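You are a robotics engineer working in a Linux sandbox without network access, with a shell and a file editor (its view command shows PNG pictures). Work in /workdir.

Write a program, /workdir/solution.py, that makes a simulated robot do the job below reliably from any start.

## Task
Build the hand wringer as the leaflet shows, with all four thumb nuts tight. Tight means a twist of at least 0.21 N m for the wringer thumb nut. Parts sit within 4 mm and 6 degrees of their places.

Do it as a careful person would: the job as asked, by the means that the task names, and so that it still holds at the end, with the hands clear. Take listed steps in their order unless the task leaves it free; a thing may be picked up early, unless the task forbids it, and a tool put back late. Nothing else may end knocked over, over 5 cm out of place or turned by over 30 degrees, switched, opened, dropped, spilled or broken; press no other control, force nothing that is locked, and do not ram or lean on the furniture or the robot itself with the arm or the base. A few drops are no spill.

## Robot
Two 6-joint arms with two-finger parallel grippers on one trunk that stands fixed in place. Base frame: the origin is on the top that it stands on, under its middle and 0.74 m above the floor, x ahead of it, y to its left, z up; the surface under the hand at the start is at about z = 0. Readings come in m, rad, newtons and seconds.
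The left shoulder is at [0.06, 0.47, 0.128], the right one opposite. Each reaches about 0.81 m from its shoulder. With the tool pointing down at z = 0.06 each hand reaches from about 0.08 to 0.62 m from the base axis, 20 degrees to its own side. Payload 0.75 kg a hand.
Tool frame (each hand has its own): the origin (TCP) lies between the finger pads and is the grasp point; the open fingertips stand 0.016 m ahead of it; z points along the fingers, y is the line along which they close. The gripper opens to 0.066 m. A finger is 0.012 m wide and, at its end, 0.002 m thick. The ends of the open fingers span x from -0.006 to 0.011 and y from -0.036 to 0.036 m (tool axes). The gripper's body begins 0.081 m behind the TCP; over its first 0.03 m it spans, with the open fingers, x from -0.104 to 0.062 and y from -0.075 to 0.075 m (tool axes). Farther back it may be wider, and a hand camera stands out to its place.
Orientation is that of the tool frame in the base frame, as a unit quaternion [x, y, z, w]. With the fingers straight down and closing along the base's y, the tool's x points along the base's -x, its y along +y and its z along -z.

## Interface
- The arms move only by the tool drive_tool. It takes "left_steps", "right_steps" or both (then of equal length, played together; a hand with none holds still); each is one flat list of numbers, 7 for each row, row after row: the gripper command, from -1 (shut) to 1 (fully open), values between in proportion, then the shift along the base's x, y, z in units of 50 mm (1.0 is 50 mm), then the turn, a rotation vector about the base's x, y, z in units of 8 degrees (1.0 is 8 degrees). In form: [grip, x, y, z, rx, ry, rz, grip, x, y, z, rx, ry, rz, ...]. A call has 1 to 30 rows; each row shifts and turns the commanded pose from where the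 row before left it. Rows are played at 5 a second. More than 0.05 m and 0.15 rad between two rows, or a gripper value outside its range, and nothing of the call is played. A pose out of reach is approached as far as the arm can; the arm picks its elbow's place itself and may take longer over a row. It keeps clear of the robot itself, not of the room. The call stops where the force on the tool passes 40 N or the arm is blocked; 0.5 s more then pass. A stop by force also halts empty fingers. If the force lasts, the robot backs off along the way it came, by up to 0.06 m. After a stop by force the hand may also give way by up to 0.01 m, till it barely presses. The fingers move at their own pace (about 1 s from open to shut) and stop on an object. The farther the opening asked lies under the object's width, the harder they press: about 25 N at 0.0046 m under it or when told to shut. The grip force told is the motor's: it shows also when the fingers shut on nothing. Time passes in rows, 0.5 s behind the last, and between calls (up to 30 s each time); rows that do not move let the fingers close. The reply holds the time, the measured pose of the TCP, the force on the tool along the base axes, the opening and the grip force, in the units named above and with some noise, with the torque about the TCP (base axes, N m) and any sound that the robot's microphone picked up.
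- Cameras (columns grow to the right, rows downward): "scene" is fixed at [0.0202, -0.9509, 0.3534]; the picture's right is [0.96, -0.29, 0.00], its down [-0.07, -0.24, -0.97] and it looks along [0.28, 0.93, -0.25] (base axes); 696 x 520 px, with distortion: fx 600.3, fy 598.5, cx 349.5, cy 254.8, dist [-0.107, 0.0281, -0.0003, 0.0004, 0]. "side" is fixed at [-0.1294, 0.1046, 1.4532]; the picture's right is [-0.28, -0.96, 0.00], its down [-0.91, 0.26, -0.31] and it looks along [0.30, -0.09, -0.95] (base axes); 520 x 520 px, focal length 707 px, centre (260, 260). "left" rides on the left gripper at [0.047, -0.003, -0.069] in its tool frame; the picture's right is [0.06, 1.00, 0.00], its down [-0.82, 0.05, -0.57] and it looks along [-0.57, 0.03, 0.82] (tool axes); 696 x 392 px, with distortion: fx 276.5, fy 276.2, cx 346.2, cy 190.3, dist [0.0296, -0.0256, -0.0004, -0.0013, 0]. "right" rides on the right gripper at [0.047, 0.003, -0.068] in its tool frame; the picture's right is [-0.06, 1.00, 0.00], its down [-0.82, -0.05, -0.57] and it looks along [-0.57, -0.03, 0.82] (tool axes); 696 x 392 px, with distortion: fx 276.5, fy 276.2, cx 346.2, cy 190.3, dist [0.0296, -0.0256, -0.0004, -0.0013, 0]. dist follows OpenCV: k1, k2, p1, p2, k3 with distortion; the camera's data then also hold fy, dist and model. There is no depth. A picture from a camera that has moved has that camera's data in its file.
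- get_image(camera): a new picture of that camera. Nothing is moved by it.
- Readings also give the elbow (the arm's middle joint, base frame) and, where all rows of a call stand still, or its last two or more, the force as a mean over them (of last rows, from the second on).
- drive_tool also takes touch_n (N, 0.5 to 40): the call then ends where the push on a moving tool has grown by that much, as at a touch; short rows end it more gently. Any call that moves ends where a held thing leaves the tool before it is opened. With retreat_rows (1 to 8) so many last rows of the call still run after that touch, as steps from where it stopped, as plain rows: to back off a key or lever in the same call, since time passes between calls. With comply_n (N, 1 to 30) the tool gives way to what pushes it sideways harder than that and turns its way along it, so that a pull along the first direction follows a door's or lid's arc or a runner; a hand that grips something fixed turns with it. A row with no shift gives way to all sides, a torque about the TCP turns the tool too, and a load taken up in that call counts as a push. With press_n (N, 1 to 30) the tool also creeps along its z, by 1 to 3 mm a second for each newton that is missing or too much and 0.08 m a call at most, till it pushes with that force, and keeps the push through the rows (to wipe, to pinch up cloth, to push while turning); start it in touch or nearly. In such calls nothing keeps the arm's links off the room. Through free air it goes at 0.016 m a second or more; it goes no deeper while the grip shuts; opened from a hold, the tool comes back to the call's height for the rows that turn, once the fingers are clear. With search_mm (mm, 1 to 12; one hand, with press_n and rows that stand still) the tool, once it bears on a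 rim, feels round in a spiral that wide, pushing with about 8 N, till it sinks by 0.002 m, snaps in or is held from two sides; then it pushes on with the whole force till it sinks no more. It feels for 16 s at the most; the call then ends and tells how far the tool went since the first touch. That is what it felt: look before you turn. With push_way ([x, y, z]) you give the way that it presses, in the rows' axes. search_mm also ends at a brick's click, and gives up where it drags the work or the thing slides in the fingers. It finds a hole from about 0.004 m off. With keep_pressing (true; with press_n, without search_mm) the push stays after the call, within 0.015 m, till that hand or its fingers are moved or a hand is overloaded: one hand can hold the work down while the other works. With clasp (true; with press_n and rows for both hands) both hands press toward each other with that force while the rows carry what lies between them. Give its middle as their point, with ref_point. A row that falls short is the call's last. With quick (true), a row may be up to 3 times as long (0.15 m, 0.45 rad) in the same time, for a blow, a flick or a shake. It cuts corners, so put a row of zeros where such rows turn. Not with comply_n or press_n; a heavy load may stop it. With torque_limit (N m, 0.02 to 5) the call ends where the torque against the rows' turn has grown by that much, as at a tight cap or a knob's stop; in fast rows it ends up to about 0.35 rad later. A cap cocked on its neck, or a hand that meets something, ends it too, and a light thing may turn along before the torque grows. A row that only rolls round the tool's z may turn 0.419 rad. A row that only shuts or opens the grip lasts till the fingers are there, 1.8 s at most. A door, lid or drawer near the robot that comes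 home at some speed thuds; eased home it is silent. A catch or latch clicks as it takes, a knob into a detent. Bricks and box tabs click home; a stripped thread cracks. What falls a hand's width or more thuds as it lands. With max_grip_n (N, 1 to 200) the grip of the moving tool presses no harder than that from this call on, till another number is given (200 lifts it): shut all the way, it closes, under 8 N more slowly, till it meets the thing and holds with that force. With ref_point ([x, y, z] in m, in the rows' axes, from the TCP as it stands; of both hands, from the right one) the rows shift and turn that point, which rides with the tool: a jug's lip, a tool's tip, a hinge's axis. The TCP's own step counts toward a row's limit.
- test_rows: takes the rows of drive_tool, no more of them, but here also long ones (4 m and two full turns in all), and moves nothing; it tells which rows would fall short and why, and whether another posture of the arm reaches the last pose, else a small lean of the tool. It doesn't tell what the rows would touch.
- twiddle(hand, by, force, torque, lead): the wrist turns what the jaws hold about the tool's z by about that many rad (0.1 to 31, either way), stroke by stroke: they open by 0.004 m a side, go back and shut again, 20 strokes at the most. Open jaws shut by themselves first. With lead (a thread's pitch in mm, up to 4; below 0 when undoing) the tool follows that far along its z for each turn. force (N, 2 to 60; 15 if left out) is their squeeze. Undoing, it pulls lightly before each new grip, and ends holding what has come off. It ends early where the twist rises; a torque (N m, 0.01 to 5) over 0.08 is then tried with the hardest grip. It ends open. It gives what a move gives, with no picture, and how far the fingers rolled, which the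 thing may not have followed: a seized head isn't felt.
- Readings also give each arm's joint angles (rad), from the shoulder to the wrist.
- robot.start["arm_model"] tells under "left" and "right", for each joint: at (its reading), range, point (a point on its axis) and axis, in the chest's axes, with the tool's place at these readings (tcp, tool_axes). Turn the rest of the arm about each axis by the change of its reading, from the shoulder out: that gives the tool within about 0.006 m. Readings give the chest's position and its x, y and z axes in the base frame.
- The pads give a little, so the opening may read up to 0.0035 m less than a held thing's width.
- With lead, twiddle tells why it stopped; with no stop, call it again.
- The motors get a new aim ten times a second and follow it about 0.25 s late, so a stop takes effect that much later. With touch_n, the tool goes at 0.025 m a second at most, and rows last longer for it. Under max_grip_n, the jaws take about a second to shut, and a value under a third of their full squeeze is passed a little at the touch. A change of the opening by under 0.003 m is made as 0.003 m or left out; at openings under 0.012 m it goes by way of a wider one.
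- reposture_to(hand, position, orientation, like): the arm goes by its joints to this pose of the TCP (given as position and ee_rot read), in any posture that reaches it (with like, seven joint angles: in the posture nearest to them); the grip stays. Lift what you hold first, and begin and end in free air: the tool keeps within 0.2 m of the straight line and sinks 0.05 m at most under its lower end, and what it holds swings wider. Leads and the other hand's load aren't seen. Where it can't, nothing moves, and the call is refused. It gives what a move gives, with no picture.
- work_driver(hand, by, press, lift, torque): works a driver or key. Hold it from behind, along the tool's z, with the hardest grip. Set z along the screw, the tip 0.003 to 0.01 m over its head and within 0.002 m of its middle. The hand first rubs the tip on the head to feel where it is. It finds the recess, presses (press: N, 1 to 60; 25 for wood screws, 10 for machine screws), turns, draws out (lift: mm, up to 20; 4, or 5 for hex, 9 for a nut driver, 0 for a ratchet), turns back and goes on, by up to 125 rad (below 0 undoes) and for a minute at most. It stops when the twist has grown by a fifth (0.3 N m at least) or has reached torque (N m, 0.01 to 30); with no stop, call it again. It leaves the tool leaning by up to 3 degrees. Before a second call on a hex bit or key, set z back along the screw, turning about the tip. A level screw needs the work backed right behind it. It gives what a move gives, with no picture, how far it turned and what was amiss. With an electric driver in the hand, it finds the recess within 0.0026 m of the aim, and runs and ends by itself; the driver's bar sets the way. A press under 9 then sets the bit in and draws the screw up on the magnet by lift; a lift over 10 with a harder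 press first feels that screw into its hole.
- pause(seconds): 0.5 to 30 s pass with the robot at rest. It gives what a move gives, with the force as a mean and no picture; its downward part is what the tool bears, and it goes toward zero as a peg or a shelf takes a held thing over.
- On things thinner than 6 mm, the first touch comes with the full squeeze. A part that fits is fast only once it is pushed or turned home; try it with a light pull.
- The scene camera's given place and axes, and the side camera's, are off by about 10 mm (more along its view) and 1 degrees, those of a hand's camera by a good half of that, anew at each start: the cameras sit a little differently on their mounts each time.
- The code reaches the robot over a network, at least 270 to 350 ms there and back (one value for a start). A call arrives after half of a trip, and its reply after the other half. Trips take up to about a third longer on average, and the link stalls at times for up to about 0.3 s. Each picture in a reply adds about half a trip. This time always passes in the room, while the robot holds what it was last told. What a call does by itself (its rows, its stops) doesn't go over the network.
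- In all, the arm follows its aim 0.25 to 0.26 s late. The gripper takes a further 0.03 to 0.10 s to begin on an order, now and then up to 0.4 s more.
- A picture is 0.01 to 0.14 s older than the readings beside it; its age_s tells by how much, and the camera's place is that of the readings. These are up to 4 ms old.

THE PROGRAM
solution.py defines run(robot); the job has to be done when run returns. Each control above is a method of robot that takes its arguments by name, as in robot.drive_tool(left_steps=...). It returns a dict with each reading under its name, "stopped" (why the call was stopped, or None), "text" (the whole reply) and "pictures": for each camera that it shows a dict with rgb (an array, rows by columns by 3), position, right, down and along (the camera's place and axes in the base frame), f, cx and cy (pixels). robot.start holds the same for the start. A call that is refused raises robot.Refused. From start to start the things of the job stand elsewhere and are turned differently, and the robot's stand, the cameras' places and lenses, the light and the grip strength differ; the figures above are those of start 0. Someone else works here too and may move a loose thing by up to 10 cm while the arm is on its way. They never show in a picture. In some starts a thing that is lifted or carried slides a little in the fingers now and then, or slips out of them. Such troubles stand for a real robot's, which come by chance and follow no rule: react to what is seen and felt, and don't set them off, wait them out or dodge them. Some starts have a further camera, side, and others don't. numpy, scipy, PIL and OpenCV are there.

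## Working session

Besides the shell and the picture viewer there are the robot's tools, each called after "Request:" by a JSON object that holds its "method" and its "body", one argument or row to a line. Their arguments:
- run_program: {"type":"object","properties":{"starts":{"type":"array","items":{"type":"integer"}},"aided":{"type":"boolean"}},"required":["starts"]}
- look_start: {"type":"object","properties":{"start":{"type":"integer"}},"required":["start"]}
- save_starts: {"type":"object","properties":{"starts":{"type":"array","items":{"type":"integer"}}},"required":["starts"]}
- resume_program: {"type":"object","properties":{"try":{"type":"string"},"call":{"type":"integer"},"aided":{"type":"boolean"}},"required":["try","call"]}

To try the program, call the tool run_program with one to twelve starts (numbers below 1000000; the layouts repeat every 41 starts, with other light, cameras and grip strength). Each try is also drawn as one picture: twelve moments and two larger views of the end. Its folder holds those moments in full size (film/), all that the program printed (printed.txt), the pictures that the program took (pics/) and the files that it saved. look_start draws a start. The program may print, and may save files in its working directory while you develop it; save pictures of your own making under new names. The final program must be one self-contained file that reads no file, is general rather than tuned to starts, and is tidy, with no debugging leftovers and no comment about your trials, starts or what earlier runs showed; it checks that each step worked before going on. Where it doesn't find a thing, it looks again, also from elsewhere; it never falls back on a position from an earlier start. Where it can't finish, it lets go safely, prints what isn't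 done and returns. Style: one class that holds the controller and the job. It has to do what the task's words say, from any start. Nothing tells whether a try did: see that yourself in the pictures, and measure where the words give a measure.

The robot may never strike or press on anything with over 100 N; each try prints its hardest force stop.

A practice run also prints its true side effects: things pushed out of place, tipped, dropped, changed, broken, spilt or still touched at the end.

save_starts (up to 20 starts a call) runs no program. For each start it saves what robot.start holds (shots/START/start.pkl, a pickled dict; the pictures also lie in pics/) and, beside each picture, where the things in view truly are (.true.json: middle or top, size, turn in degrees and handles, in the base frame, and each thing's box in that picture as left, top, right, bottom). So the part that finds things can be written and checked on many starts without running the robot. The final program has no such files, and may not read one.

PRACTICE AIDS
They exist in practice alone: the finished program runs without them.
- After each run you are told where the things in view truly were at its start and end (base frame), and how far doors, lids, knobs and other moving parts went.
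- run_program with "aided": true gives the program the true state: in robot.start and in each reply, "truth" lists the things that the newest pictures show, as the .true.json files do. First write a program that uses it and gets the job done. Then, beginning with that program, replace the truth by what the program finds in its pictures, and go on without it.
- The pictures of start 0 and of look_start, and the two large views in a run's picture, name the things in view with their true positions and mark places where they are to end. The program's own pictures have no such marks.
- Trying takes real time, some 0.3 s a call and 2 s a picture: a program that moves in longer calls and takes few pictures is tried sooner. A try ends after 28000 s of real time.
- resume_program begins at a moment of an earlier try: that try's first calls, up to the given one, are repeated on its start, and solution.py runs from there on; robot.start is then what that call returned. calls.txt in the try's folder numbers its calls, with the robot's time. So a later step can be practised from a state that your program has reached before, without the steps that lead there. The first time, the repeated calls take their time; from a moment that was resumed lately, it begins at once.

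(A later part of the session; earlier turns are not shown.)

```bash
cd /workdir && cat src/h_parts.py src/j_plan.py
```

```text
# ---------------------------------------------------------------- the wringer and its parts (mm)
# The station's frame lies on the mat under the middle of the wringer's base: x to the rear, y along the rollers.

ROD_X, ROD_Y, ROD_TOP = 28.0, 98.4, 166.4
ROD_PLACES = [(x, y) for y in (ROD_Y, -ROD_Y) for x in (ROD_X, -ROD_X)]
PLATE_TOP, PEDESTAL_TOP = 14.6, 55.8
NUT_LOOSE, NUT_TIGHT, NUT_ABOVE_BAR = 162.0, 154.3, 163.5
CRADLE_SEAT = 36 * MM
PAD = np.array([3, 0, 9]) * MM
FULL_OPENING = 66 * MM


def bearing_block(y, bottom, top, lower_notch, upper_notch):
    return [(-40, -5.8, y - 10, y + 10, bottom, top), (5.8, 40, y - 10, y + 10, bottom, top),
            (-5.8, 5.8, y - 10, y + 10, bottom + lower_notch, top - upper_notch)]


def bores(places, levels, radius=4.6):
    return [((x, y, level), radius) for x, y in places for level in levels]


STATION = make_shape(
    [(-60, 60, -121.3, 121.3, 0, PLATE_TOP), (-63.8, -60, -50.2, 50.2, 5.5, PLATE_TOP),
     (-47.3, -44.9, -59.8, 59.8, PLATE_TOP, 17.2), (44.9, 47.3, -59.8, 59.8, PLATE_TOP, 17.2),
     *bearing_block(ROD_Y, PLATE_TOP, PEDESTAL_TOP, 0, 5.6), *bearing_block(-ROD_Y, PLATE_TOP, PEDESTAL_TOP, 0, 5.6)],
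    [((x, y, (PEDESTAL_TOP + 165) / 2), 2, 3.9, 165 - PEDESTAL_TOP) for x, y in ROD_PLACES],
    rings=bores(ROD_PLACES, [145.3], 3.9) + bores(ROD_PLACES, [ROD_TOP], 2.95), spacing=5)
MAT = make_shape([(-235, 100, -430, 430, -9, 0)], spacing=10)
FIXTURES = make_shape([(x - 17, x + 17, y - 7, y + 7, 0, 44) for x in (-180, -100) for y in (194, 386)],
                      [((-100, -200 - 55 * k, 4), 2, 4, 8) for k in range(4)], spacing=4)
LEAFLET = make_shape([(0, 5, -215, 215, 0, 310)], spacing=30)
LEAFLET_POSE = frame((0.105, 0, -MAT_TOP), turn(Y * np.radians(29.5)))
ROBOT_FEET = make_shape([], [((0, 0, 250), 2, 60, 500), ((60, 470, 70), 2, 90, 140), ((60, -470, 70), 2, 90, 140)], spacing=30)
WALLS = make_shape([(0, 700, 660, 665, 0, 500), (0, 700, -665, -660, 0, 500), (700, 705, -660, 660, 0, 500)], spacing=50)
UNSEEN_CLUTTER = make_shape([(150, 700, -600, 600, 185, 195), (580, 590, -600, 600, 195, 330)], spacing=50)

FINGER = [(-3, 11.5, 0, 4, 10, 16), (-6, 12.5, 0, 7.5, 3, 10), (-9, 14, 0, 12, -7, 3), (-14, 17, 1, 18, -20, -7),
          (-21, 22, 3, 23, -36, -20), (-27, 27, 4, 27, -79, -36)]
PALM = make_shape([(-23, 23, -76, 76, -102, -79), (23, 64, -14, 14, -102, -80), (40, 64, -14, 14, -80, -66),
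                   (-104, -60, -22, 22, -135, -104), (-112, -23, -22, 22, -150, -114), (-35, 35, -35, 35, -220, -102)], spacing=50)
FOREARM = make_shape([], [((0, 0, -140), 2, 40, 340)], spacing=50)


@cache
def fingers_at(width_mm):
    return make_shape([(x0, x1, *sorted((side * (y0 + width_mm / 2), side * (y1 + width_mm / 2))), z0, z1)
                       for x0, x1, y0, y1, z0, z1 in FINGER for side in (-1, 1)], spacing=50)


def spins(axis, count, flip=None):
    """Turns about an axis in equal steps; with flip, each also after a half turn about that second axis."""
    turns = [turn(axis * 2 * np.pi * k / count) for k in range(count)]
    return frame(axes=np.array(turns + ([] if flip is None else [each @ turn(flip * np.pi) for each in turns])))


def grasps_about(closing, approach, width, points, pitches, shallower=(0,), cost=0.0):
    """Grasps across a width: pads on one of the points (or short of it), the approach pitched about the closing line."""
    found = []
    for point, pitch, short, side in product(np.array(points, float), pitches, shallower, (1, -1)):
        z = turn(closing * np.radians(pitch)) @ approach
        axes = np.c_[np.cross(side * closing, z), side * closing, z]
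        found.append(Record(pose=frame((point - short * z) * MM - axes @ PAD, axes), width=width * MM,
                            cost=cost + 0.1 * short + np.linalg.norm(point - points[0]) / 40))
    return found


def distinct(rotations, symmetries):
    """Those rotations of a part that differ by more than one of its symmetries."""
    kept = []
    for each in rotations:
        if not kept or np.einsum('aij,bij->ab', np.array(kept), each @ symmetries[:, :3, :3]).max() < 2.97:
            kept.append(each)
    return np.array(kept)


def make_kind(name, shape, colour, symmetries, grasps, places, way_in, squeeze=200, rests=(Z,), leans=(), mass=0.03,
              mark=None, usual=None, ledge=0):
    """A kind of part. Its rests and leans are directions in it that may point up; its way in leads to its places."""
    def turned(ups, step):
        return distinct([yawed(yaw) @ (swing(up, Z) if up @ Z > -0.9 else turn(X * np.pi))
                         for up in ups for yaw in range(0, 360, step)], symmetries)

    return Record(name=name, shape=shape, colour=colour, symmetries=symmetries, grasps=grasps, squeeze=squeeze, mass=mass,
                  places=frame(np.array(places) * MM), way_in=np.array(way_in) * MM, rests=turned(rests, 30),
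                  attitudes=turned(rests + leans, 15 if radius_of(shape) > 0.03 else 30), mark=mark, usual=usual,
                  rest_ups=np.concatenate([symmetries[:, :3, :3] @ up for up in rests]),
                  is_large=radius_of(shape) > 0.06, ledge=ledge * MM,
                  spin=unit(rotvec_of(symmetries[1])) if len(symmetries) > 4 else None)


def over_rods(bottom):
    return [(0, 0, ROD_TOP - bottom + 18), (0, 0, ROD_TOP - bottom + 6)]


NEAR_UPRIGHT = (0, 7.5, -7.5, 15, -15, 22.5, -22.5, 30, -30, 37.5, -37.5, 45, -45)
ALL_ROUND = NEAR_UPRIGHT + tuple(range(60, 301, 15))
ROLLER = [((0, 0, 0), 1, 19.9, 138.6), ((0, 0, 0), 1, 9, 174)]
WHEEL = ((0, -132, 0), 1, 28.5, 12)
BLOCK_BORES = [(-ROD_X, 0), (ROD_X, 0)]

PAN = make_kind(
    'drip pan',
    make_shape([(-41.6, 41.6, -85.1, 85.1, -8.5, -7), (-41.6, -40.2, -85.1, 85.1, -7, 6.9), (40.2, 41.6, -85.1, 85.1, -7, 6.9),
                (-40.2, 40.2, -85.1, -83.7, -7, 6.9), (-40.2, 40.2, 83.7, 85.1, -7, 6.9)],
               [((x, 0, 6.9), 1, 1.6, 168) for x in (-40.9, 40.9)] + [((0, y, 6.9), 0, 1.6, 81) for y in (-84.4, 84.4)], spacing=4),
    'white', spins(Z, 2), grasps_about(X, -Z, 3, [(41, y, 4.5) for y in (0, 8, -8, 16, -16, 24, -24)], np.arange(-24, 25, 4)),
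    [(0, 0, PLATE_TOP + 8.5)], [(-105, 0, 58), (0, 0, 58), (0, 0, 51)], ledge=PEDESTAL_TOP - PLATE_TOP)
DRIVE_ROLLER = make_kind(
    'drive roller', make_shape([], ROLLER + [((0, -10, 0), 1, 5, 244), WHEEL], spacing=4),
    'cream and red', spins(Y, 24), grasps_about(X, -Z, 40, [(0, -26, -2)], NEAR_UPRIGHT),
    [(0, 0, 55.2)], [(0, 0, 132), (0, 0, 17)], ledge=7.5, mark=(make_shape([], [WHEEL]), 'red'), usual=(-0.1, 0.29, 0.04))
TALL_BLOCK = make_kind(
    'tall bearing block', make_shape(bearing_block(0, -20.3, 20.3, 5.5, 5.5), [], bores(BLOCK_BORES, (-20.3, 20.3))),
    'tan', spins(Z, 2, X),
    grasps_about(Y, -Z, 20, [(0, 0, 0), (14, 0, 0), (-14, 0, 0)], NEAR_UPRIGHT + (60, -60, 75, -75, 90), (4, 8, 12))
    + grasps_about(Y, -Z, 20, [(30, 0, 8), (-30, 0, 8)], (0, 15, -15, 30, -30, 45, -45, 60, -60), (0, 5), 0.9)
    + grasps_about(Z, -Y, 41, [(15, 0, 0), (-15, 0, 0)], NEAR_UPRIGHT + (60, -60, 75, -75, 90), (0, 4), 0.5),
    [(0, y, 76.3) for y in (ROD_Y, -ROD_Y)], over_rods(PEDESTAL_TOP), rests=(Z, X, Y))
PRESSURE_ROLLER = make_kind(
    'pressure roller', make_shape([], ROLLER + [((0, 0, 0), 1, 5, 224)], spacing=4),
    'cream', spins(Y, 24, Z), grasps_about(X, -Z, 40, [(0, 0, -2)], NEAR_UPRIGHT),
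    [(0, 0, 96.3)], [(0, 0, 91), (0, 0, 17)], ledge=7.5, usual=(-0.18, 0.29, 0.04))
SHORT_BLOCK = make_kind(
    'short bearing block', make_shape(bearing_block(0, -9.8, 9.8, 5.4, 0), [], bores(BLOCK_BORES, (-9.8, 9.8))),
    'brown', spins(Z, 2),
    grasps_about(Y, -Z, 20, [(0, 0, 0), (14, 0, 0), (-14, 0, 0)], ALL_ROUND, (1, 4, 7))
    + grasps_about(Y, -Z, 20, [(30, 0, 0), (-30, 0, 0)], (0, 15, -15, 30, -30, 45, -45, 60, -60), (1, 4), 0.9)
    + grasps_about(Z, -Y, 20, [(15, 0, 0), (-15, 0, 0)], range(0, 360, 15), (1, 4), 0.5),
    [(0, y, 106.8) for y in (ROD_Y, -ROD_Y)], over_rods(96.8), rests=(Z, X, Y, -Z))
BUFFER = make_kind(
    'rubber buffer', make_shape([], [((0, 0, 0), 2, 8.9, 17.6), ((0, 0, 0), 2, 4.6, 19.6)], bores([(0, 0)], (-9.8, 9.8)), spacing=2),
    'red', spins(Z, 24, X), grasps_about(Y, -Z, 18, [(0, 0, 0)], NEAR_UPRIGHT + (60, -60, 75, -75, 90), (1, 3, 5)),
    [(x, y, 126.8) for x, y in ROD_PLACES], over_rods(116.8), squeeze=5.0, rests=(Z, X), leans=(unit(X + 1.5 * Z),))
YOKE = make_kind(
    'yoke', make_shape([(-40, 40, 85.6, 111, -9.7, -0.3), (-40, 40, -111, -85.6, -9.7, -0.3), (-14.8, 14.8, -85.6, 85.6, -9.2, 9.2)], [],
                       bores(ROD_PLACES, (-9.7, -0.3)), spacing=4),
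    'green', spins(Z, 2), grasps_about(X, -Z, 30, [(0, 0, 0), (0, 12, 0), (0, -12, 0)], NEAR_UPRIGHT, (1, 4)),
    [(0, 0, 146.8)], over_rods(136.8))
NUT = make_kind(
    'thumb nut', make_shape([], [((0, 0, 2), 2, 13.5, 11), ((0, 0, -5.5), 2, 8, 4)],
                            bores([(0, 0)], (-7.5, 7.5), 4.25), spacing=2),
    'brass', spins(Z, 24), grasps_about(Y, -Z, 27.5, [(0, 0, 2)], ALL_ROUND, (0, 2, 4)),
    [(x, y, NUT_LOOSE) for x, y in ROD_PLACES], over_rods(NUT_LOOSE - 7.5), rests=(Z, X, -Z),
    leans=(unit(X + 2 * Z), unit(X + 0.8 * Z)))
LEAFLET_ORDER = (PAN, DRIVE_ROLLER, TALL_BLOCK, PRESSURE_ROLLER, SHORT_BLOCK, BUFFER, YOKE, NUT)


# ---------------------------------------------------------------- choosing grasps and places to look from

PICK_BACK, PLACE_BACK, LIFT = 50 * MM, 30 * MM, 35 * MM
PICK_GAP, PLACE_GAP = 6 * MM, 3.5 * MM
NUT_OPENING, NUT_GRIP_DEPTH, STROKE_STEP = 35 * MM, 7.5, 0.135
RELAY_SPOTS = [(x, y, 0) for x in (-0.19, -0.15, -0.11) for y in np.arange(-0.3, 0.16, 0.03)]


def posture_costs(arm, room, tools, width, way, back, lean, leeway):
    """How awkward tool poses are, along with the way to them and back from them; infinite where out of reach."""
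    costs = np.full(len(tools), np.inf)
    index = np.flatnonzero(tools[:, 2, 2] < -np.cos(np.radians(lean)))
    tips = np.array([(x * MM, side * (width / 2 + 4 * MM), 16 * MM) for x in (-3, 11.5) for side in (-1, 1)])
    tips = tips @ tools[index, :3, :3].swapaxes(1, 2) + tools[index, None, :3, 3]
    index, least = index[height_over_ground(room, tips).min(1) > 1 * MM - leeway], -15 * leeway
    joints, spare = readings_for(arm, tools[index])
    index, joints, spare = index[spare > least], joints[spare > least], spare[spare > least]
    tools = tools[index]
    for each in [backed_off(tools, back)] + [shifted(tools, offset) for offset in way]:
        other, other_spare = readings_for(arm, each)
        spare = np.where(abs(other - joints).max(-1, initial=0) < 1.5, np.minimum(spare, other_spare), -1)
    looking_down = -tools[:, 2, :3] @ arm.mount[:3, 2]
    costs[index] = np.where(spare > least, 2.5 * (1 + tools[:, 2, 2]) + 1.0 * (1 - looking_down)
                            + 14 * np.maximum(0.3 - spare, 0) ** 2 + 0.02 * joints[:, 5] ** 2, np.inf)
    return costs


def crowding(room, tool, width, way, back, leeway):
    """How tight it gets for the hand at a pose, on its way there and on its way back; infinite where it would touch."""
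    corners = [tool] + [shifted(tool, offset) for offset in way[::-1]]
    path = [tool[None], line_between(tool, backed_off(tool, back), 16 * MM)]
    path, cost = np.concatenate(path + [line_between(a, b, 28 * MM) for a, b in zip(corners, corners[1:])]), 0
    for body, weight, enough in zip(hand_bodies(width), (1.2, 3.0), (5 * MM, 11 * MM)):
        least = enough
        for each in path:
            least = min(least, clearance(room, [body], each))
            if least < 1.2 * MM - leeway:
                return np.inf
        cost += weight * (1 - least / enough) ** 2
    return cost


def cheapest(estimates, cost_of, tries):
    """The least cost and its index, where no cost is under its estimate; options with good estimates are tried first."""
    best = (np.inf, 0)
    for index in np.argsort(estimates)[:tries]:
        if estimates[index] + 0.1 >= best[0]:
            break
        best = min(best, (cost_of(index), index))
    return best


def make_goal(poses, way, costs=0.0, lean=61, is_source=False, is_final=False):
    """Poses that a part may be taken from or put in, with the way to them and how far the tool may lean there."""
    return Record(poses=poses, way=way, costs=costs, lean=lean, is_final=is_final, approaches={},
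                  back=PICK_BACK if is_source else PLACE_BACK, gap=PICK_GAP if is_source else PLACE_GAP)


def make_approach(arm, room, goal, grasps, leeway=0):
    """The ways to bring the hand to a goal: estimates by grasp and pose, and the best free one for a grasp.

    The leeway (m) is taken off the usual margins."""
    tools = goal.poses @ np.array([each.pose for each in grasps])[:, None]
    narrowest = min(each.width for each in grasps) + 2 * goal.gap
    costs = posture_costs(arm, room, tools.reshape(-1, 4, 4), narrowest, goal.way, goal.back, goal.lean, leeway)
    costs = costs.reshape(tools.shape[:2]) + goal.costs

    @cache
    def best_with(g):
        width = grasps[g].width + 2 * goal.gap
        return cheapest(costs[g], lambda k: costs[g, k] + crowding(room, tools[g, k], width, goal.way, goal.back, leeway), 16)

    return Record(costs=costs, best_with=best_with)


def approach_to(arm, room, goal, kind, leeway=0):
    if arm.hand not in goal.approaches:
        goal.approaches[arm.hand] = make_approach(arm, room, goal, kind.grasps, leeway)
    return goal.approaches[arm.hand]


def ways_to_pick(arm, room, part):
    source = make_goal(part.pose @ part.kind.symmetries, [LIFT * Z], lean=61 + 3 * part.leeway / MM, is_source=True)
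    return approach_to(arm, room, source, part.kind, part.leeway)


def plan_transfer(arm, room, part, goal):
    """The best grasp for one hand to take a part to a goal; its cost is infinite if there is none."""
    kind = part.kind
    pick, place = ways_to_pick(arm, room, part), approach_to(arm, room, goal, kind)
    own = np.array([each.cost for each in kind.grasps])

    def cost_of(g):
        picking = pick.best_with(g)[0]
        return picking if picking == np.inf else own[g] + picking + place.best_with(g)[0]

    cost, g = cheapest(own + pick.costs.min(1) + place.costs.min(1), cost_of, 120)
    grasp = kind.symmetries[pick.best_with(g)[1]] @ kind.grasps[g].pose if cost < np.inf else None
    return Record(cost=cost, arm=arm, part=part, grasp=grasp, width=kind.grasps[g].width)


def picking_cost(arm, room, part):
    pick = ways_to_pick(arm, room, part)
    return cheapest(pick.costs.min(1), lambda g: pick.best_with(g)[0], 120)[0]


def relay_goal(arms, room, kind, station, onward):
    """Poses on the mat from which one of the hands can take a part on to a goal, with what that will cost."""
    spots = carry(station, RELAY_SPOTS)
    low = room.points[room.points[:, 2] < 0.12, :2]
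    free = np.array([np.linalg.norm(low - spot[:2], axis=1).min() for spot in spots]) - radius_of(kind.shape)
    appeal, chosen = np.minimum(free, 0.04) - 0.08 * abs(spots[:, 1]), []
    for _ in range(5):
        chosen.append(np.argmax(np.where(free > 8 * MM, appeal, -9)))
        appeal -= 0.03 * np.exp(-np.sum((spots - spots[chosen[-1]]) ** 2, axis=1) / 0.06 ** 2)
    poses = np.array([grounded(station, kind.shape, frame(spots[k], axes)) for k in chosen for axes in kind.rests])
    variants = (poses[:, None] @ kind.symmetries).reshape(-1, 4, 4)
    costs = np.full(len(poses), np.inf)
    for arm in arms:
        place = approach_to(arm, room, onward, kind)
        placing = place.costs.min(1) + [each.cost for each in kind.grasps]
        useful = [g for g in np.argsort(placing)[:150] if placing[g] < np.inf]
        if onward.is_final:
            useful = list(islice((g for g in useful if place.best_with(g)[0] < np.inf), 40))
            placing[useful] = [place.best_with(g)[0] + kind.grasps[g].cost for g in useful]
        if useful:
            pick = make_approach(arm, room, make_goal(variants, [LIFT * Z], is_source=True), [kind.grasps[g] for g in useful])
            costs = np.minimum(costs, (pick.costs + placing[useful, None]).min(0).reshape(len(poses), -1).min(1))
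    costs += np.repeat(np.where(free[chosen] > 8 * MM, 10 * np.maximum(0.04 - free[chosen], 0), np.inf), len(kind.rests))
    costs = np.repeat(costs, len(kind.symmetries))
    return make_goal(variants[costs < np.inf], [25 * MM * Z], costs[costs < np.inf])


LOOKING_AXES = np.array([turn(np.radians(tilt) * yawed(azimuth) @ X) @ yawed(roll) @ np.diag([-1.0, 1, -1])
                         for tilt in (0, 15, 30, 45, 58) for azimuth in range(0, 360 if tilt else 1, 22)
                         for roll in range(0, 360, 30)])


def viewpoints(arm, points, distance, direction):
    """Joint angles from which the hand's camera sees the points past the fingers, the best along the direction first."""
    rays = LOOKING_AXES @ unit(30 * MM * Z - arm.mount[:3, 3])
    middle = (points.min(0) + points.max(0)) / 2
    tools = frame(middle - distance * rays - LOOKING_AXES @ arm.mount[:3, 3], LOOKING_AXES)
    joints, spare = readings_for(arm, tools)
    on_tool = (points - tools[:, None, :3, 3]) @ LOOKING_AXES
    hidden = 1 - falls_on(arm.window.usable, project(arm.window, on_tool.reshape(-1, 3))).reshape(len(tools), -1).mean(1)
    costs = (12 * np.sum((rays - unit(direction)) ** 2, axis=1) + 5 * hidden + 12 * np.maximum(0.3 - spare, 0) ** 2
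             + 0.3 * np.linalg.norm(joints - arm.joints, axis=1))
    return [joints[k] for k in np.argsort(costs) if spare[k] > 0]


def blur_of(view, shape, pose, covers, focus, belief):
    """How unsure (m) a fit in this view leaves the level position of a shape at a focus."""
    edges = visible_edges(view, shape, pose, covers)
    slopes = edge_slopes(view, edges, pose, focus)
    return np.sqrt(np.trace(np.linalg.inv(slopes.T * edges.weights * 0.1 @ slopes + belief)[:2, :2]))


def sighting_poses(arm, tool, station, things, focus):
    """Poses near that of a laden tool, first those from which the camera sees most of the station near a focus."""
    view, scored = Record(**{**vars(arm.window), 'pose': arm.mount}), []
    mask_fingers(view, frame(), arm.width)
    for x, y, z in product((-0.015, 0, 0.015, 0.03), (-0.05, -0.025, 0, 0.025, 0.05), (0, 0.02)):
        offset = x * unit(tool[:3, 0] * (1, 1, 0)) + y * unit(tool[:3, 1] * (1, 1, 0)) + z * Z
        view.pose = shifted(tool, offset) @ arm.mount
        covers = [*placed_on(shifted(tool, offset), [arm.held]), *things]
        scored.append((blur_of(view, STATION, station, covers, focus, firmness(2, 0.6)) + 0.004 * np.linalg.norm(offset),
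                       tuple(offset)))
    return [shifted(tool, np.array(offset)) for _, offset in sorted(scored)]


def turning_stroke(arm, room, nut, leans=(0, 12, -12, 24, -24, 36, -36, 48, -48)):
    """Tool poses that go clockwise round a tight nut's axis, as far as the arm and the yoke's bar allow."""
    best, (fingers, palm) = (-np.inf, []), hand_bodies(NUT_OPENING)
    for lean in np.radians(leans):
        axes = turn(Y * lean) @ np.diag([-1.0, 1, -1])
        depth = (NUT_GRIP_DEPTH - 5.2 * abs(np.sin(lean))) / np.cos(lean)
        grasp = frame((2 * Z - axes @ (4, 0, 16 - depth)) * MM, axes)
        tools = nut @ frame(axes=spun(2, -STROKE_STEP * np.arange(80))) @ grasp
        joints, spare = readings_for(arm, tools)
        spare, run = np.minimum(spare, readings_for(arm, shifted(tools, LIFT * Z))[1] + 0.1), []
        for index, tool in enumerate(tools):
            if (spare[index] < 0.12 or clearance(room, [palm], tool) < 10 * MM
                    or clearance(room, [fingers], shifted(tool, 3 * MM * Z)) < 3 * MM):
                run = []
                continue
            run = run[-27:] + [index] if run and abs(joints[index] - joints[index - 1]).max() < 0.4 else [index]
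            merit = np.log(len(run)) - 0.6 * abs(lean) + min(spare[run].min(), 0.3)
            best = max(best, (merit, tools[run]), key=lambda each: each[0])
    return best[1]


def patch_around(centre, half):
    return np.array([np.add(centre, (x, y, 0)) for x, y in product(np.linspace(-half, half, 5), repeat=2)])
```

```bash
cd /workdir && cat dev.py lg.py lx.py sheet.py ed.py
```

```text
"""dev helpers used from a throw-away solution.py"""
import vis
from vis import *
import time,os,copy,traceback
NAME={k.name:k for k in LEAFLET_ORDER}; NAME['wringer yoke']=YOKE; NAME['wringer thumb nut']=NUT
def log(*a): print(*a,file=open('log.txt','a'))
def mm(v): return (np.asarray(v)*1e3).round(1)
def st6(a,b):
    e=step_between(a,b); return '%s %s'%(mm(e[:3]),np.degrees(e[3:]).round(1))
def loadall(f):
    f=open(f,'rb'); M=[]
    while True:
        try: M.append(pickle.load(f))
        except EOFError: return M
def mark(view,label,name,pose): pickle.dump((view.n,label,name,pose),open('fits.pkl','ab'))
_fh=vis.fit_held
def _fit_held(view,kind,tool,held,*a):
    f=_fh(view,kind,tool,held,*a); d=st6(held,aligned(kind,inverse(tool)@f.pose,held)) if gap_between(held,inverse(tool)@f.pose)[0]>5e-5 else 'same'
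    log('  grip v%d%s %.2f share %.2f'%(view.n,view.arm.hand[0],f.support,f.share),d,tru(view,kind,f.pose))
    mark(view,'held %.2f'%f.support,kind.name,view.pose0@inverse(view.pose)@f.pose); return f
def tru(view,kind,P):
    T=[t for t in view.truth or [] if NAME.get(t['name']) is kind]
    if not T: return ''
    c=carry(P,(kind.shape.low+kind.shape.high)/2); t=min(T,key=lambda t:np.linalg.norm(np.array(t['centre'])-c)); return 'T%s t%d'%(mm(np.array(t['centre'])-c),t['tilt'])
vis.fit_held=_fit_held
class Dev(Wringer):
    n=0; calls=0; mats=None
    def read(self,reply):
        self.last=reply; return super().read(reply) if 'left_position' in reply else reply
    def follow(self,arm,path,trust=.5,**o):
        un=arm.is_unsure
        super().follow(arm,path,trust,**o)
        e=step_between(linkage(arm,path[-1]).tool,arm.read)
        log('     %s t=%.0f #%d n%d err'%(arm.hand[0],self.last['t'],self.calls,len(path)),mm(e[:3]),mm(arm.joints-path[-1]),np.array(self.last[arm.hand+'_force']),'w%.1f'%(arm.width*1e3),'U'*un)
    def drive(self,arm,rows,**o):
        r=super().drive(arm,rows,**o); self.calls+=1
        if r.get('t',0)>self.until: raise RuntimeError('time up')
        t=r.get('text',''); extra=[l for l in t.split('\n') if l.strip() and 'joints allow a turn' not in l and not l.startswith(('stops so far','t:','left_','right_','chest','stopped'))]
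        if r['stopped'] or extra: log('  !! #%d'%self.calls,r['stopped'],extra)
        return r
    def set_opening(self,arm,opening,**o):
        super().set_opening(arm,opening,**o); log('     %s open %.1f -> w%.1f f%.1f'%(arm.hand[0],opening*1e3,arm.width*1e3,self.last[arm.hand+'_finger_force']))
    def snap(self,arm):
        r=self.robot.get_image(camera=arm.hand); self.truth=r.get('truth'); pic=r['pictures'][arm.hand]
        view=make_view(pic); view.arm,view.stated,view.reading,view.width=arm,view.pose,arm.read,arm.width; self.located(view)
        self.n+=1; self.calls+=1; view.n=self.n; log('     view',self.n,'crept',mm(true_tool(arm,view.joints)[:3,3]-self.tool(arm)[:3,3])); arm.joints=view.joints; self.view=view; view.pose0=view.pose; view.truth=self.truth
        pic=dict(pic); pic['rgb']=cv2.imencode('.jpg',pic['rgb'],[1,97,cv2.IMWRITE_JPEG_SAMPLING_FACTOR,cv2.IMWRITE_JPEG_SAMPLING_FACTOR_444])[1]
        pickle.dump(dict(pic=pic,hand=arm.hand,joints=view.joints,width=arm.width,pose=view.pose,tool=true_tool(arm,view.joints),truth=self.truth,station=self.station,mat=arm.mat,n=self.n,
              parts=[(p.kind.name,p.pose,p.is_fitted) for p in self.parts],held=arm.held and (arm.held.part.kind.name,arm.held.pose)),open('view%03d.pkl'%self.n,'wb'))
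        return view
    def examine(self,view,part,reach):
        b=part.pose; ok=super().examine(view,part,reach)
        if reach or not ok or gap_between(b,part.pose)[0]>.004:
            f=rated(view,part.kind,fit_pose(view,part.shape,part.pose,firmness(.01,.01),covers_of(view,self.things(part),part.pose,radius_of(part.shape)),2))
            log('  examine v%d'%view.n,part.kind.name,ok,'%.2f'%f.rating,st6(b,part.pose)); mark(view,'exam %.2f %s'%(f.rating,ok),part.kind.name,part.pose)
        return ok
    def confirm(self,view,part):
        b=part.pose; ok=super().confirm(view,part)
        f=fit_pose(view,part.shape,part.pose,firmness(.01,.01),covers_of(view,self.things(part),part.pose,radius_of(part.shape)),2)
        log('  confirm v%d'%view.n,part.kind.name,ok,'%.2f'%f.support,st6(b,part.pose)); mark(view,'conf %.2f %s'%(f.support,ok),part.kind.name,part.pose); return ok
    def collect(self,views,kind):
        n=len(self.parts); super().collect(views,kind)
        for p in self.parts[n:]: log(' found',p.kind.name,mm(p.pose[:3,3]),'up',p.pose[2,:3].round(2))
    def choose(self,parts,goals):
        t=time.process_time(); p=super().choose(parts,goals)
        if p.cost<np.inf: T=p.part.pose@p.grasp; log(' plan',p.part.kind.name,p.arm.hand,'cost %.2f'%p.cost,mm(p.part.pose[:3,3]),'up',p.part.pose[2,:3].round(2),'lean %.0f'%angle_between(T[:3,2],-Z),'w%.0f'%(p.width*1e3),'cpu %.1f'%(time.process_time()-t))
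        return p
    def is_in_place(self,arm,part):
        ok=super().is_in_place(arm,part); v=self.view
        f=fit_pose(v,part.shape,part.pose,firmness((2,2,1.5),1),[Record(shape=STATION,pose=self.base)]+[e for e in self.fitted() if e is not part],5)
        log('  inplace v%d'%v.n,ok,'%.2f share %.2f'%(f.support,f.share),st6(part.pose,f.pose),tru(v,part.kind,part.pose)); mark(v,'inplace %.2f'%f.support,part.kind.name,v.pose0@inverse(v.pose)@f.pose)
        if not ok: log('NOTE notinplace')
        return ok
    def calibrate_hands(self): super().calibrate_hands(); log(' bias',*[mm(a.bias) for a in self.arms]); self.save('cal')
    def locate_base(self):
        b=self.base; super().locate_base(); log('NOTE base',st6(b,self.base).replace(' ',''))
    def make_room_for(self,part): log('NOTE makeroom',part.kind.name); super().make_room_for(part)
    def places_aside(self,part): log('NOTE aside',part.kind.name.split()[0]); return super().places_aside(part)
    def take_aim(self,arm,hover):
        s=super().take_aim(arm,hover); T=self.tool_for(arm,hover)
        log('  aim v%d'%self.n,st6(hover,s@inverse(self.base)@hover),'lean %.0f'%angle_between(T[:3,2],-Z),'off',mm(self.tool(arm)[:3,3]-T[:3,3])); mark(self.view,'aim','station',s); return s
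    def entry(self,f,arm,target,h,*a):
        log('  entry',st6(shifted(target,h*Z),self.tool(arm)@arm.held.pose))
        ok=f(arm,target,*a); log('  lowered',ok,st6(target,self.tool(arm)@arm.held.pose)); return ok
    def slip_on(self,arm,target,height): return self.entry(super().slip_on,arm,target,height,height)
    def tip_in(self,arm,target,reach): return self.entry(super().tip_in,arm,target,arm.held.part.kind.way_in[-1][2],reach)
    def feel_about(self,arm,pose):
        b=st6(pose,self.tool(arm)@arm.held.pose); super().feel_about(arm,pose); log('  FEEL',b,'->',st6(pose,self.tool(arm)@arm.held.pose))
    def put_down(self,arm,target,way):
        log('  relay to',mm(target[:3,3]),'up',target[2,:3].round(2),'lean %.0f'%angle_between(self.tool_for(arm,target)[:3,2],-Z)); super().put_down(arm,target,way)
    def enter(self,arm,over):
        self.pecks=self.calls; ok=super().enter(arm,over); log('  entered',ok,st6(shifted(over,-16*MM*Z),self.tool(arm)@arm.held.pose),'calls',self.calls-self.pecks); return ok
    def wind(self,arm,stroke,torque,slowness=1):
        r=super().wind(arm,stroke,torque,slowness); a=(heading(linkage(arm,stroke[0]).tool[:3,1])-heading(arm.read[:3,1])+20)%360-20
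        log('  WIND n%d lim %.2f'%(len(stroke),torque),r,'ang %.0f f%.0f'%(a,self.last[arm.hand+'_finger_force']),self.last[arm.hand+'_torque']); return r
    def nut_truth(self,tag,nut):
        log('NOTE',tag); T=[t for t in self.truth or [] if NAME.get(t['name']) in (NUT,YOKE)]
        log('  NT',tag,'t %.0f'%self.last['t'],mm(nut.pose[:3,3]),[(tuple(mm(t['centre']).round().astype(int).tolist()),t.get('yaw')) for t in T])
    def spin_down(self,nut): self.setbacks=0; self.save('spin'); super().spin_down(nut); self.nut_truth('spun',nut)
    def tighten(self,nut): self.setbacks=0; super().tighten(nut); self.nut_truth('tight' if nut.is_tight else 'snug',nut)
    setbacks=0; limit=7; until=9999
    def note(self,e):
        log(' SETBACK',e); self.setbacks+=1
        if not isinstance(e,Setback): log(traceback.format_exc())
        if self.setbacks>=self.limit: raise RuntimeError('too many setbacks')
    def save(self,tag):
        d=dict(calls=self.calls,n=self.n,station=self.station,base=self.base,last_seen=self.last_seen,
               parts=[{**vars(p),'kind':p.kind.name,'shape':None} for p in self.parts],
               arms=[{**vars(a),'held':a.held and ([p is a.held.part for p in self.parts].index(True),a.held.pose,a.held.taken_at)} for a in self.arms])
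        pickle.dump(d,open('state_%s.pkl'%tag,'wb')); log('STATE',tag,'call',self.calls,'t %.0f'%self.last.get('t',0),'cpu %.0f'%time.process_time())
    def install(self,kind,place):
        self.save('%s%d'%(kind.name.split()[0],sum(p.kind is kind and p.is_fitted for p in self.parts))); self.setbacks=0; super().install(kind,place)
def load_state(f,robot=None):
    d=pickle.load(open(f,'rb')); w=Dev.__new__(Dev); w.robot=robot; w.station=d['station']; w.base=d.get('base',w.station); w.last_seen=d['last_seen']; w.n=d['n']; w.calls=d['calls']; w.may_have_shifted=False; w.last={}
    w.parts=[Record(**{**p,'kind':NAME[p['kind']],'shape':NAME[p['kind']].shape,'leeway':p.get('leeway',0),'is_tight':False}) for p in d['parts']]
    w.arms=[Record(**a) for a in d['arms']]
    for a in w.arms:
        a.bias=getattr(a,'bias',np.zeros(3))
        if a.held: p=w.parts[a.held[0]]; a.held=Record(part=p,shape=p.shape,pose=a.held[1],taken_at=a.held[2])
    return w
def loadview(f):
    d=pickle.load(open(f,'rb'))
    if d['pic']['rgb'].ndim<3: d['pic']['rgb']=cv2.imdecode(d['pic']['rgb'],1)
    v=make_view(d['pic']); v.pose=d['pose']; mask_fingers(v,d['tool'],d['width']); v.__dict__.update({k:d[k] for k in d if k not in('pic',)}); v.file=f
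    v.arm=Record(hand=v.hand,mat=d.get('mat')); return v
def world_at(run,n,state=None):
    """a Dev as it stood at view n"""
    run=run if 'start' in run else run.replace('_','_start')
    v=loadview(f'/workdir/runs/{run}/view{n:03d}.pkl'); w=load_state(f'/workdir/runs/{run}/state_cal.pkl')
    w.parts=[Record(kind=NAME[k],shape=NAME[k].shape,pose=P,is_fitted=f,leeway=0,is_tight=False) for k,P,f in v.parts]
    A=w.arms[v.hand=='right']; A.joints=v.joints; A.width=v.width; v.arm=A; v.stated=linkage(A,v.joints).tool@A.stated; w.located(v)
    if v.held:
        k=NAME[v.held[0]]; p=min(w.loose(k),key=lambda p:np.linalg.norm(p.pose[:3,3]-v.tool[:3,3])); A.held=Record(part=p,shape=p.shape,pose=v.held[1])
    return w,A,v
def start_no(robot):
    """layout, and whether it is the very start that was saved"""
    import glob
    def key(s): return np.array(sorted(tuple(t['centre']) for t in s['truth'] if 'roller' in t['name'] or 'yoke' in t['name']))
    for d in glob.glob('/workdir/shots/*/start.pkl'):
        s=pickle.load(open(d,'rb'))
        if np.allclose(s['pictures']['scene']['position'],robot.start['pictures']['scene']['position'],atol=1e-5): return int(d.split('/')[-2])
    return -1
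# lg.py run [pattern]: terse log
import sys,re,glob
for r in sys.argv[1:]:
  for d in sorted(glob.glob('/workdir/runs/'+(r.replace('_','_start') if '_' in r else r+'_*')),key=lambda d:int(d.split('start')[1])):
    L=open(d+'/log.txt').read().split('\n'); out=[]
    for l in L:
        if l.startswith('STATE'): w=l.split(); out.append('|'+w[1]+'@'+w[5])
        elif 'SETBACK' in l: out.append('['+re.sub(r'stopped in row.*?: ','',l[9:].replace('the ',''))[:52]+']')
        elif 'lowered False' in l: out.append('x')
        elif 'FEEL' in l: out.append('f')
        elif 'relay to' in l: out.append('r')
        elif '!!' in l and 'None [\'stops so far' not in l:
            t='T' if 'torque grew' in l else 'OOR' if 'OOR' in l or 'out of reach' in l else '{'+re.sub(r'stopped in row \d+ ','',l[5:])[:60]+'}'
            if out[-1:]!=[t]: out.append(t)
        elif re.match(r'\w*\.?\w*(Error|Setback|Refused)',l): out.append('<<'+l[:120]+'>>')
        elif l.startswith('NOTE'): out.append('('+l[5:]+')')
    print(d.split('/')[-1],' '.join(out)[:1500])
# lx.py run_start from_pattern n [-a]: log excerpt without motion lines
import sys,re
d='/workdir/runs/'+sys.argv[1].replace('_','_start'); L=open(d+'/log.txt').read().split('\n')
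i=[k for k,l in enumerate(L) if re.search(sys.argv[2],l)][0]; n=int(sys.argv[3]); al='-a' in sys.argv
b=[int(a[2:]) for a in sys.argv if a.startswith('-b')]
L2=[(k,l) for k,l in enumerate(L) if al or not l.startswith('     ')]; j=[m for m,(k,l) in enumerate(L2) if k>=i][0]
for k,l in L2[max(0,j-(b[0] if b else 0)):j+n]: print(re.sub(r' +',' ',l).replace('[ ','[').replace(' ]',']')[:170])
# sheet.py run first last [cols] [scale]: views with fits drawn
from dev import *
import sys
def sheet(run,ns,scale=1.0):
    F=loadall(f'runs/{run}/fits.pkl'); ims=[]
    for n in ns:
        v=loadview(f'runs/{run}/view{n:03d}.pkl'); it=[]; txt=f'{run[4:]} v{n} {v.hand[0]}'
        for m,l,name,P in F:
            if m==n:
                S=STATION if name=='station' else NAME[name].shape
                it.append((visible_edges(v,S,P).pixels,(255,0,255) if name=='station' else (0,255,0))); txt+=' '+l
        im=draw(v,it,1.5)[:,150:-150]; im=cv2.resize(im,None,fx=scale/1.5,fy=scale/1.5,interpolation=cv2.INTER_AREA); cv2.putText(im,txt,(3,14),0,.45,(0,255,255),1); ims.append(im)
    return ims
if __name__=='__main__':
    ims=[]; scale=1.0
    for a in sys.argv[1:]:
        if a.startswith('x'): scale=float(a[1:]); continue
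        run,l=a.split(':'); ns=[]
        for p in l.split(','): ns+=list(range(int(p.split('-')[0]),int(p.split('-')[-1])+1))
        ims+=sheet(run if 'start' in run else run.replace('_','_start'),ns,scale)
    cv2.imwrite('/tmp/o.png',tile(ims,min(len(ims),int(2000//ims[0].shape[1]))))
def sub(f,a,b,n=1):
    f=f if '/' in f or f.endswith('dev.py') else [g for g in __import__('glob').glob('/workdir/src/%s_*.py'%f)][0]
    s=open(f).read(); assert a in s,(f,a[:80]); open(f,'w').write(s.replace(a,b,n))
def swap(f,start,end,new):
    """replaces from `start` up to (not including) `end`"""
    f=f if '/' in f or f.endswith('dev.py') else [g for g in __import__('glob').glob('/workdir/src/%s_*.py'%f)][0]
    s=open(f).read(); i=s.index(start); j=s.index(end,i+len(start)) if end else len(s); open(f,'w').write(s[:i]+new+s[j:])
```

```bash
cd /workdir && cat src/a_geom.py src/d_arm.py src/e_fingers.py src/i_room.py
```

```text
"""Builds the hand wringer with two arms, guided by the cameras on the hands."""
from contextlib import contextmanager
from functools import cache
from itertools import islice, product
from types import SimpleNamespace as Record

import cv2
import numpy as np
from scipy.optimize import least_squares
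from scipy.spatial.transform import Rotation

MM = 0.001
X, Y, Z = np.eye(3)
MAT_TOP = 9 * MM
MOVING_JOINTS = [0, 1, 3, 4, 5, 6]


# ---------------------------------------------------------------- rigid motions

def turn(rotvec):
    return cv2.Rodrigues(np.asarray(rotvec, float))[0]


def rotvec_of(matrix):
    return Rotation.from_matrix(matrix[..., :3, :3]).as_rotvec()


def frame(origin=(0, 0, 0), axes=np.eye(3)):
    """One pose, or many where origins or axes come as arrays."""
    pose = np.zeros(np.broadcast_shapes(np.shape(origin)[:-1], np.shape(axes)[:-2]) + (4, 4))
    pose[..., :3, :3], pose[..., :3, 3], pose[..., 3, 3] = axes, origin, 1
    return pose


def inverse(pose):
    return frame(-pose[:3, :3].T @ pose[:3, 3], pose[:3, :3].T)


def carry(pose, points):
    return np.asarray(points) @ pose[:3, :3].T + pose[:3, 3]


def nudged(pose, step):
    """The pose shifted by step[:3] and turned about its own origin by step[3:], both in the outer axes."""
    return frame(pose[:3, 3] + step[:3], turn(step[3:]) @ pose[:3, :3])


def shifted(poses, offset):
    return frame(poses[..., :3, 3] + offset, poses[..., :3, :3])


def backed_off(tools, distance):
    return shifted(tools, -distance * tools[..., :3, 2])


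def step_between(start, end):
    return np.concatenate([end[..., :3, 3] - start[..., :3, 3],
                           rotvec_of(end[..., :3, :3] @ np.swapaxes(start[..., :3, :3], -1, -2))], -1)


def gap_between(start, end):
    """The distance (m) and the angle (degrees) between two poses."""
    step = step_between(start, end)
    return np.linalg.norm(step[:3]), np.degrees(np.linalg.norm(step[3:]))


def unit(vector):
    return vector / (np.linalg.norm(vector, axis=-1, keepdims=True) + 1e-12)


def yawed(degrees):
    return turn(Z * np.radians(degrees))


def heading(vector):
    return np.degrees(np.arctan2(vector[1], vector[0]))


def angle_between(a, b):
    return np.degrees(np.arccos(np.clip(unit(a) @ unit(b), -1, 1)))


def swing(a, b):
    """The smallest rotation that takes direction a to direction b."""
    return turn(unit(np.cross(a, b)) * np.radians(angle_between(a, b)))


# ---------------------------------------------------------------- arm kinematics

ELBOW_ROOM = 0.115


def make_arm(start, hand):
    """An arm's measures, from the model that the robot gives: waist, shoulder, elbow and a three-joint wrist."""
    model = start['arm_model'][hand]
    mirror = model['axis'][0][2]
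    signs = np.array([mirror, 1, 1, mirror, 1, mirror])
    points, at = np.array(model['point']), signs * np.array(model['at'])[MOVING_JOINTS]
    upper = points[3] - points[1]
    outward = np.cos(at[0]) * upper[0] + np.sin(at[0]) * upper[1]
    return Record(hand=hand, side=1 if hand == 'left' else -1, signs=signs, bias=np.zeros(3),
                  limits=np.array(model['range'])[MOVING_JOINTS],
                  shoulder=points[1] + start['chest position'], bend=np.arctan2(outward, upper[2]) - at[1],
                  upper=np.linalg.norm(upper), fore=np.linalg.norm(points[5] - points[3]),
                  last=np.linalg.norm(np.array(model['tcp']) - points[5]))


def spun(axis, angles):
    """Rotations about the y (1) or z (2) axis, for any array of angles."""
    matrix = np.zeros(np.shape(angles) + (3, 3))
    matrix[..., axis, axis] = 1
    matrix[..., axis - 2, axis - 2] = matrix[..., axis - 1, axis - 1] = np.cos(angles)
    matrix[..., axis - 1, axis - 2], matrix[..., axis - 2, axis - 1] = np.sin(angles), -np.sin(angles)
    return matrix


def linkage(arm, joints):
    """Elbow, wrist, joint axes and tool pose for one or many sets of joint angles."""
    q = np.moveaxis(np.asarray(joints, float), -1, 0)
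    waist = spun(2, q[0])
    fore = waist @ spun(1, q[1] + q[2])
    rolled = fore @ spun(2, q[3])
    axes = rolled @ spun(1, q[4]) @ spun(2, q[5])
    elbow = arm.shoulder + arm.upper * (waist @ spun(1, q[1] + arm.bend))[..., 2]
    wrist = elbow + arm.fore * fore[..., 2]
    hinges = np.stack([waist[..., 2], waist[..., 1], waist[..., 1], fore[..., 2], rolled[..., 1], axes[..., 2]], -2)
    return Record(elbow=elbow, wrist=wrist, hinges=hinges, tool=frame(wrist + arm.last * axes[..., 2], axes))


def joints_for(arm, poses):
    """Joint angles for one or many tool poses, elbow up, and by how much (rad) they stay within the arm's range."""
    reach = poses[..., :3, 3] - arm.last * poses[..., :3, 2] - arm.shoulder
    span = np.linalg.norm(reach, axis=-1)
    cosine = (span ** 2 - arm.upper ** 2 - arm.fore ** 2) / (2 * arm.upper * arm.fore)
    fold = np.arccos(np.clip(cosine, -1, 1))
    waist = np.arctan2(reach[..., 1], reach[..., 0])
    lean = np.arccos(reach[..., 2] / span) - np.arctan2(arm.fore * np.sin(fold), arm.upper + arm.fore * np.cos(fold))
    rest = np.swapaxes(spun(2, waist) @ spun(1, lean + fold), -1, -2) @ poses[..., :3, :3]
    joints = np.stack([waist, lean - arm.bend, fold + arm.bend, np.arctan2(rest[..., 1, 2], rest[..., 0, 2]),
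                       np.arccos(np.clip(rest[..., 2, 2], -1, 1)), np.arctan2(rest[..., 2, 1], -rest[..., 2, 0])], -1)
    spare = np.minimum(joints - arm.limits[:, 0], arm.limits[:, 1] - joints).min(-1)
    elbow_out = arm.side * arm.upper * np.sin(lean) * np.sin(waist)
    return joints, np.min([spare, fold - 0.42 - np.maximum(cosine - 1, 0), joints[..., 4] - 0.25, 2.2 - abs(joints[..., 3]),
                           6 * (ELBOW_ROOM - elbow_out), 2 * (lean + 0.8)], axis=0)


def gravity_torques(arm, joints, load=0.0):
    """Roughly what gravity asks of each joint (N m), with a load (kg) at the fingers."""
    links = linkage(arm, joints)
    tip = links.tool[..., :3, 3]
    pivots = np.stack([links.elbow * 0 + arm.shoulder] * 2 + [links.elbow] + [links.wrist] * 3, -2)
    masses = (((arm.shoulder + links.elbow) / 2, 0.8, 2), ((links.elbow + links.wrist) / 2, 0.6, 3),
              (0.55 * links.wrist + 0.45 * tip, 0.8, 6), (tip, load, 6))
    return sum(mass * (np.arange(6) < borne) * (np.cross(centre[..., None, :] - pivots, -9.81 * Z) * links.hinges).sum(-1)
               for centre, mass, borne in masses)


# ---------------------------------------------------------------- the fingers in the hand's own camera

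FINGER_OUTLINE = np.array([(16.2, 18.0, -20), (9.7, 0, 16), (-0.7, 0, 16), (-13.6, 3.5, -20)]) * MM


def finger_outlines(width):
    return [(FINGER_OUTLINE + Y * width / 2) * (1, side, 1) for side in (-1, 1)]


def mask_fingers(view, tool, width):
    mask = np.zeros(view.framed.shape, np.uint8)
    for outline in finger_outlines(width):
        outer, near, far, inner = project(view, carry(tool, outline))
        outer, inner = near + 900 * unit(outer - near), far + 900 * unit(inner - far)
        cv2.fillPoly(mask, [np.round([outer, near, far, inner, outer + inner - far]).astype(np.int32)], 1)
    view.usable = view.framed & (cv2.dilate(mask, np.ones((7, 7))) == 0)
    view.mount, view.width = inverse(tool) @ view.pose, width


def find_camera_mount(views, stated, width):
    """Where the camera truly sits on the tool, from the fingers' outline in the mean of several pictures."""
    view = Record(**{**vars(views[0]), 'pose': stated, 'usable': views[0].framed,
                     'rgb': sum(each.rgb for each in views) / len(views)})
    points, along = [], []
    for side, outline in zip((-1, 1), finger_outlines(width)):
        for start, end, count in zip(outline, outline[1:], (16, 8, 16)):
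            points.append(start + (end - start) * np.linspace(0.1, 0.9, count)[:, None])
            along.append(np.tile(unit(end - start) * side, (count, 1)))
    fingers = Record(points=np.concatenate(points), along=np.concatenate(along), boxes=[], cylinders=[], mouths=[], spacing=2 * MM)
    edges = visible_edges(view, fingers, frame())
    shade = np.log(cv2.GaussianBlur(view.rgb.sum(2), (0, 0), 1.5) + 20)
    best = (-1, None)
    for depth in range(-30, 31, 2):
        shifts = np.array([(a, b, depth) for a in range(-16, 17) for b in range(-18, 19)]) * MM @ stated[:3, :3].T
        pixels = project(view, edges.points + shifts[:, None])
        steps = sample(shade, pixels + 3 * edges.normals) - sample(shade, pixels - 3 * edges.normals)
        scores = abs(np.clip(steps, -1, 1).mean(1))
        best = max(best, (scores.max(), tuple(shifts[scores.argmax()])))
    fit = fit_pose(view, fingers, frame(best[1]), firmness(10, 0.3), believed=frame())
    return inverse(fit.pose) @ stated


# ---------------------------------------------------------------- keeping clear of things

AMPLE = 15 * MM


def probes_of(shape):
    if not hasattr(shape, 'probes'):
        shape.probes = surface_points(shape, min(max(1.3 * shape.spacing, 4 * MM), 16 * MM)).astype(np.float32)
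    return shape.probes


def make_room(things, station):
    """What a hand must not touch: points on all the things, and the table with its mat."""
    points = [carry(each.pose, probes_of(each.shape)) for each in things]
    return Record(points=np.concatenate(points).astype(np.float32), from_base=inverse(station))


def hand_bodies(width, held=None):
    """The solids that ride on a tool, with their poses on it."""
    fingers = fingers_at(int(round(width / MM)))
    return [Record(shape=fingers, pose=frame()), Record(shape=PALM, pose=frame())] + ([held] if held else [])


def placed_on(tool, bodies):
    return [Record(shape=body.shape, pose=tool @ body.pose) for body in bodies]


def arm_bodies(arm, joints):
    """The forearm, the hand and what it holds, where they are at these joint angles."""
    links = linkage(arm, true_joints(arm, joints, arm.errors))
    forearm = Record(shape=FOREARM, pose=frame(links.wrist, swing(Z, links.wrist - links.elbow)))
    return [forearm] + placed_on(links.tool, hand_bodies(arm.width, arm.held))


def height_over_ground(room, points):
    return np.minimum(points[..., 2], distance_to(MAT, carry(room.from_base, points)))


def clearance(room, bodies, tool):
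    """The smallest gap, up to an ample one, between the room and the bodies at this pose of the tool."""
    least = AMPLE
    for body in bodies:
        pose, shape = tool @ body.pose, body.shape
        points = carry(inverse(pose).astype(np.float32), room.points)
        for axis in (2, 0, 1):
            points = points[abs(2 * points[:, axis] - shape.low[axis] - shape.high[axis])
                            < shape.high[axis] - shape.low[axis] + 2 * least]
        if len(points):
            least = min(least, distance_to(shape, points).min())
        least = min(least, height_over_ground(room, carry(pose, shape.corners)).min())
    return least


def line_between(start, end, spacing):
    """Poses along a straight way, the start left out; a turn counts as its arc at 0.15 m."""
    step = step_between(start, end)
    count = max(1, int(np.ceil(max(np.linalg.norm(step[:3]), 0.15 * np.linalg.norm(step[3:])) / spacing)))
    return np.array([nudged(start, step * (k + 1) / count) for k in range(count)])


def joint_line(arm, start, end, spacing):
    """Joint angles along a straight way in joint space, the start left out, with about this spacing of the tool."""
    tools = linkage(arm, np.linspace(start, end, 9)).tool
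    steps = step_between(tools[:-1], tools[1:])
    longest = max(np.linalg.norm(steps[:, :3], axis=1).max(), 0.25 * np.linalg.norm(steps[:, 3:], axis=1).max())
    return np.linspace(start, end, max(1, int(np.ceil(8 * longest / spacing))) + 1)[1:]


def find_route(room, arm, bodies, start, goal, margin):
    """Corners in joint space of a free way to the goal, lifting the hand as little as needed; None if there is none."""
    ends = true_tool(arm, np.array([start, goal]))
    gaps = np.array([clearance(room, bodies, each) for each in ends])

    @cache
    def is_free(a, b):
        for tool in true_tool(arm, joint_line(arm, np.array(a), np.array(b), 14 * MM)):
            away = np.linalg.norm(ends[:, :3, 3] - tool[:3, 3], axis=1)
            if clearance(room, bodies, tool) < min(margin, *(gaps + 0.2 * np.maximum(away - 0.03, 0))) - 1.5 * MM:
                return False
        return True

    def lifted(joints, by):
        return np.clip(joints + by * np.array([0, -1, 0, 0, 1, 0]), arm.limits[:, 0] + 0.1, arm.limits[:, 1] - 0.1)

    def ways_out(joints, tool):
        straight = readings_for(arm, np.array([shifted(tool, 0.04 * Z), backed_off(tool, 0.05), shifted(tool, 0.09 * Z)]))[0]
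        straight = [each for each in straight if abs(each - joints).max() < 0.8]
        return [joints, lifted(joints, 0.12), *straight, *(lifted(joints, by) for by in (0.25, 0.42, 0.6))]

    pairs = product(enumerate(ways_out(start, ends[0])), enumerate(ways_out(goal, ends[1])))
    detours = [(a[1], b[1]) for a, b in sorted(pairs, key=lambda pair: pair[0][0] + pair[1][0])]
    scatter = np.random.default_rng(0).normal(0, (0.15, 0.1, 0.15, 0.1, 0.1, 0.1), (40, 2, 6))
    detours += [(lifted(start + a, 0.3), lifted(goal + b, 0.3)) for a, b in scatter]
    for first, second in detours:
        corners = [tuple(each) for each in (start, first, second, goal)]
        between = [each for each in corners[1:3] if each not in corners[::3]]
        if all(joints_for(arm, linkage(arm, each).tool)[1] > -0.05 for each in between):
            if all(corners[k] == corners[k + 1] or is_free(corners[k], corners[k + 1]) for k in (0, 2, 1)):
                return [np.array(b) for a, b in zip(corners, corners[1:]) if a != b]
    return None
```

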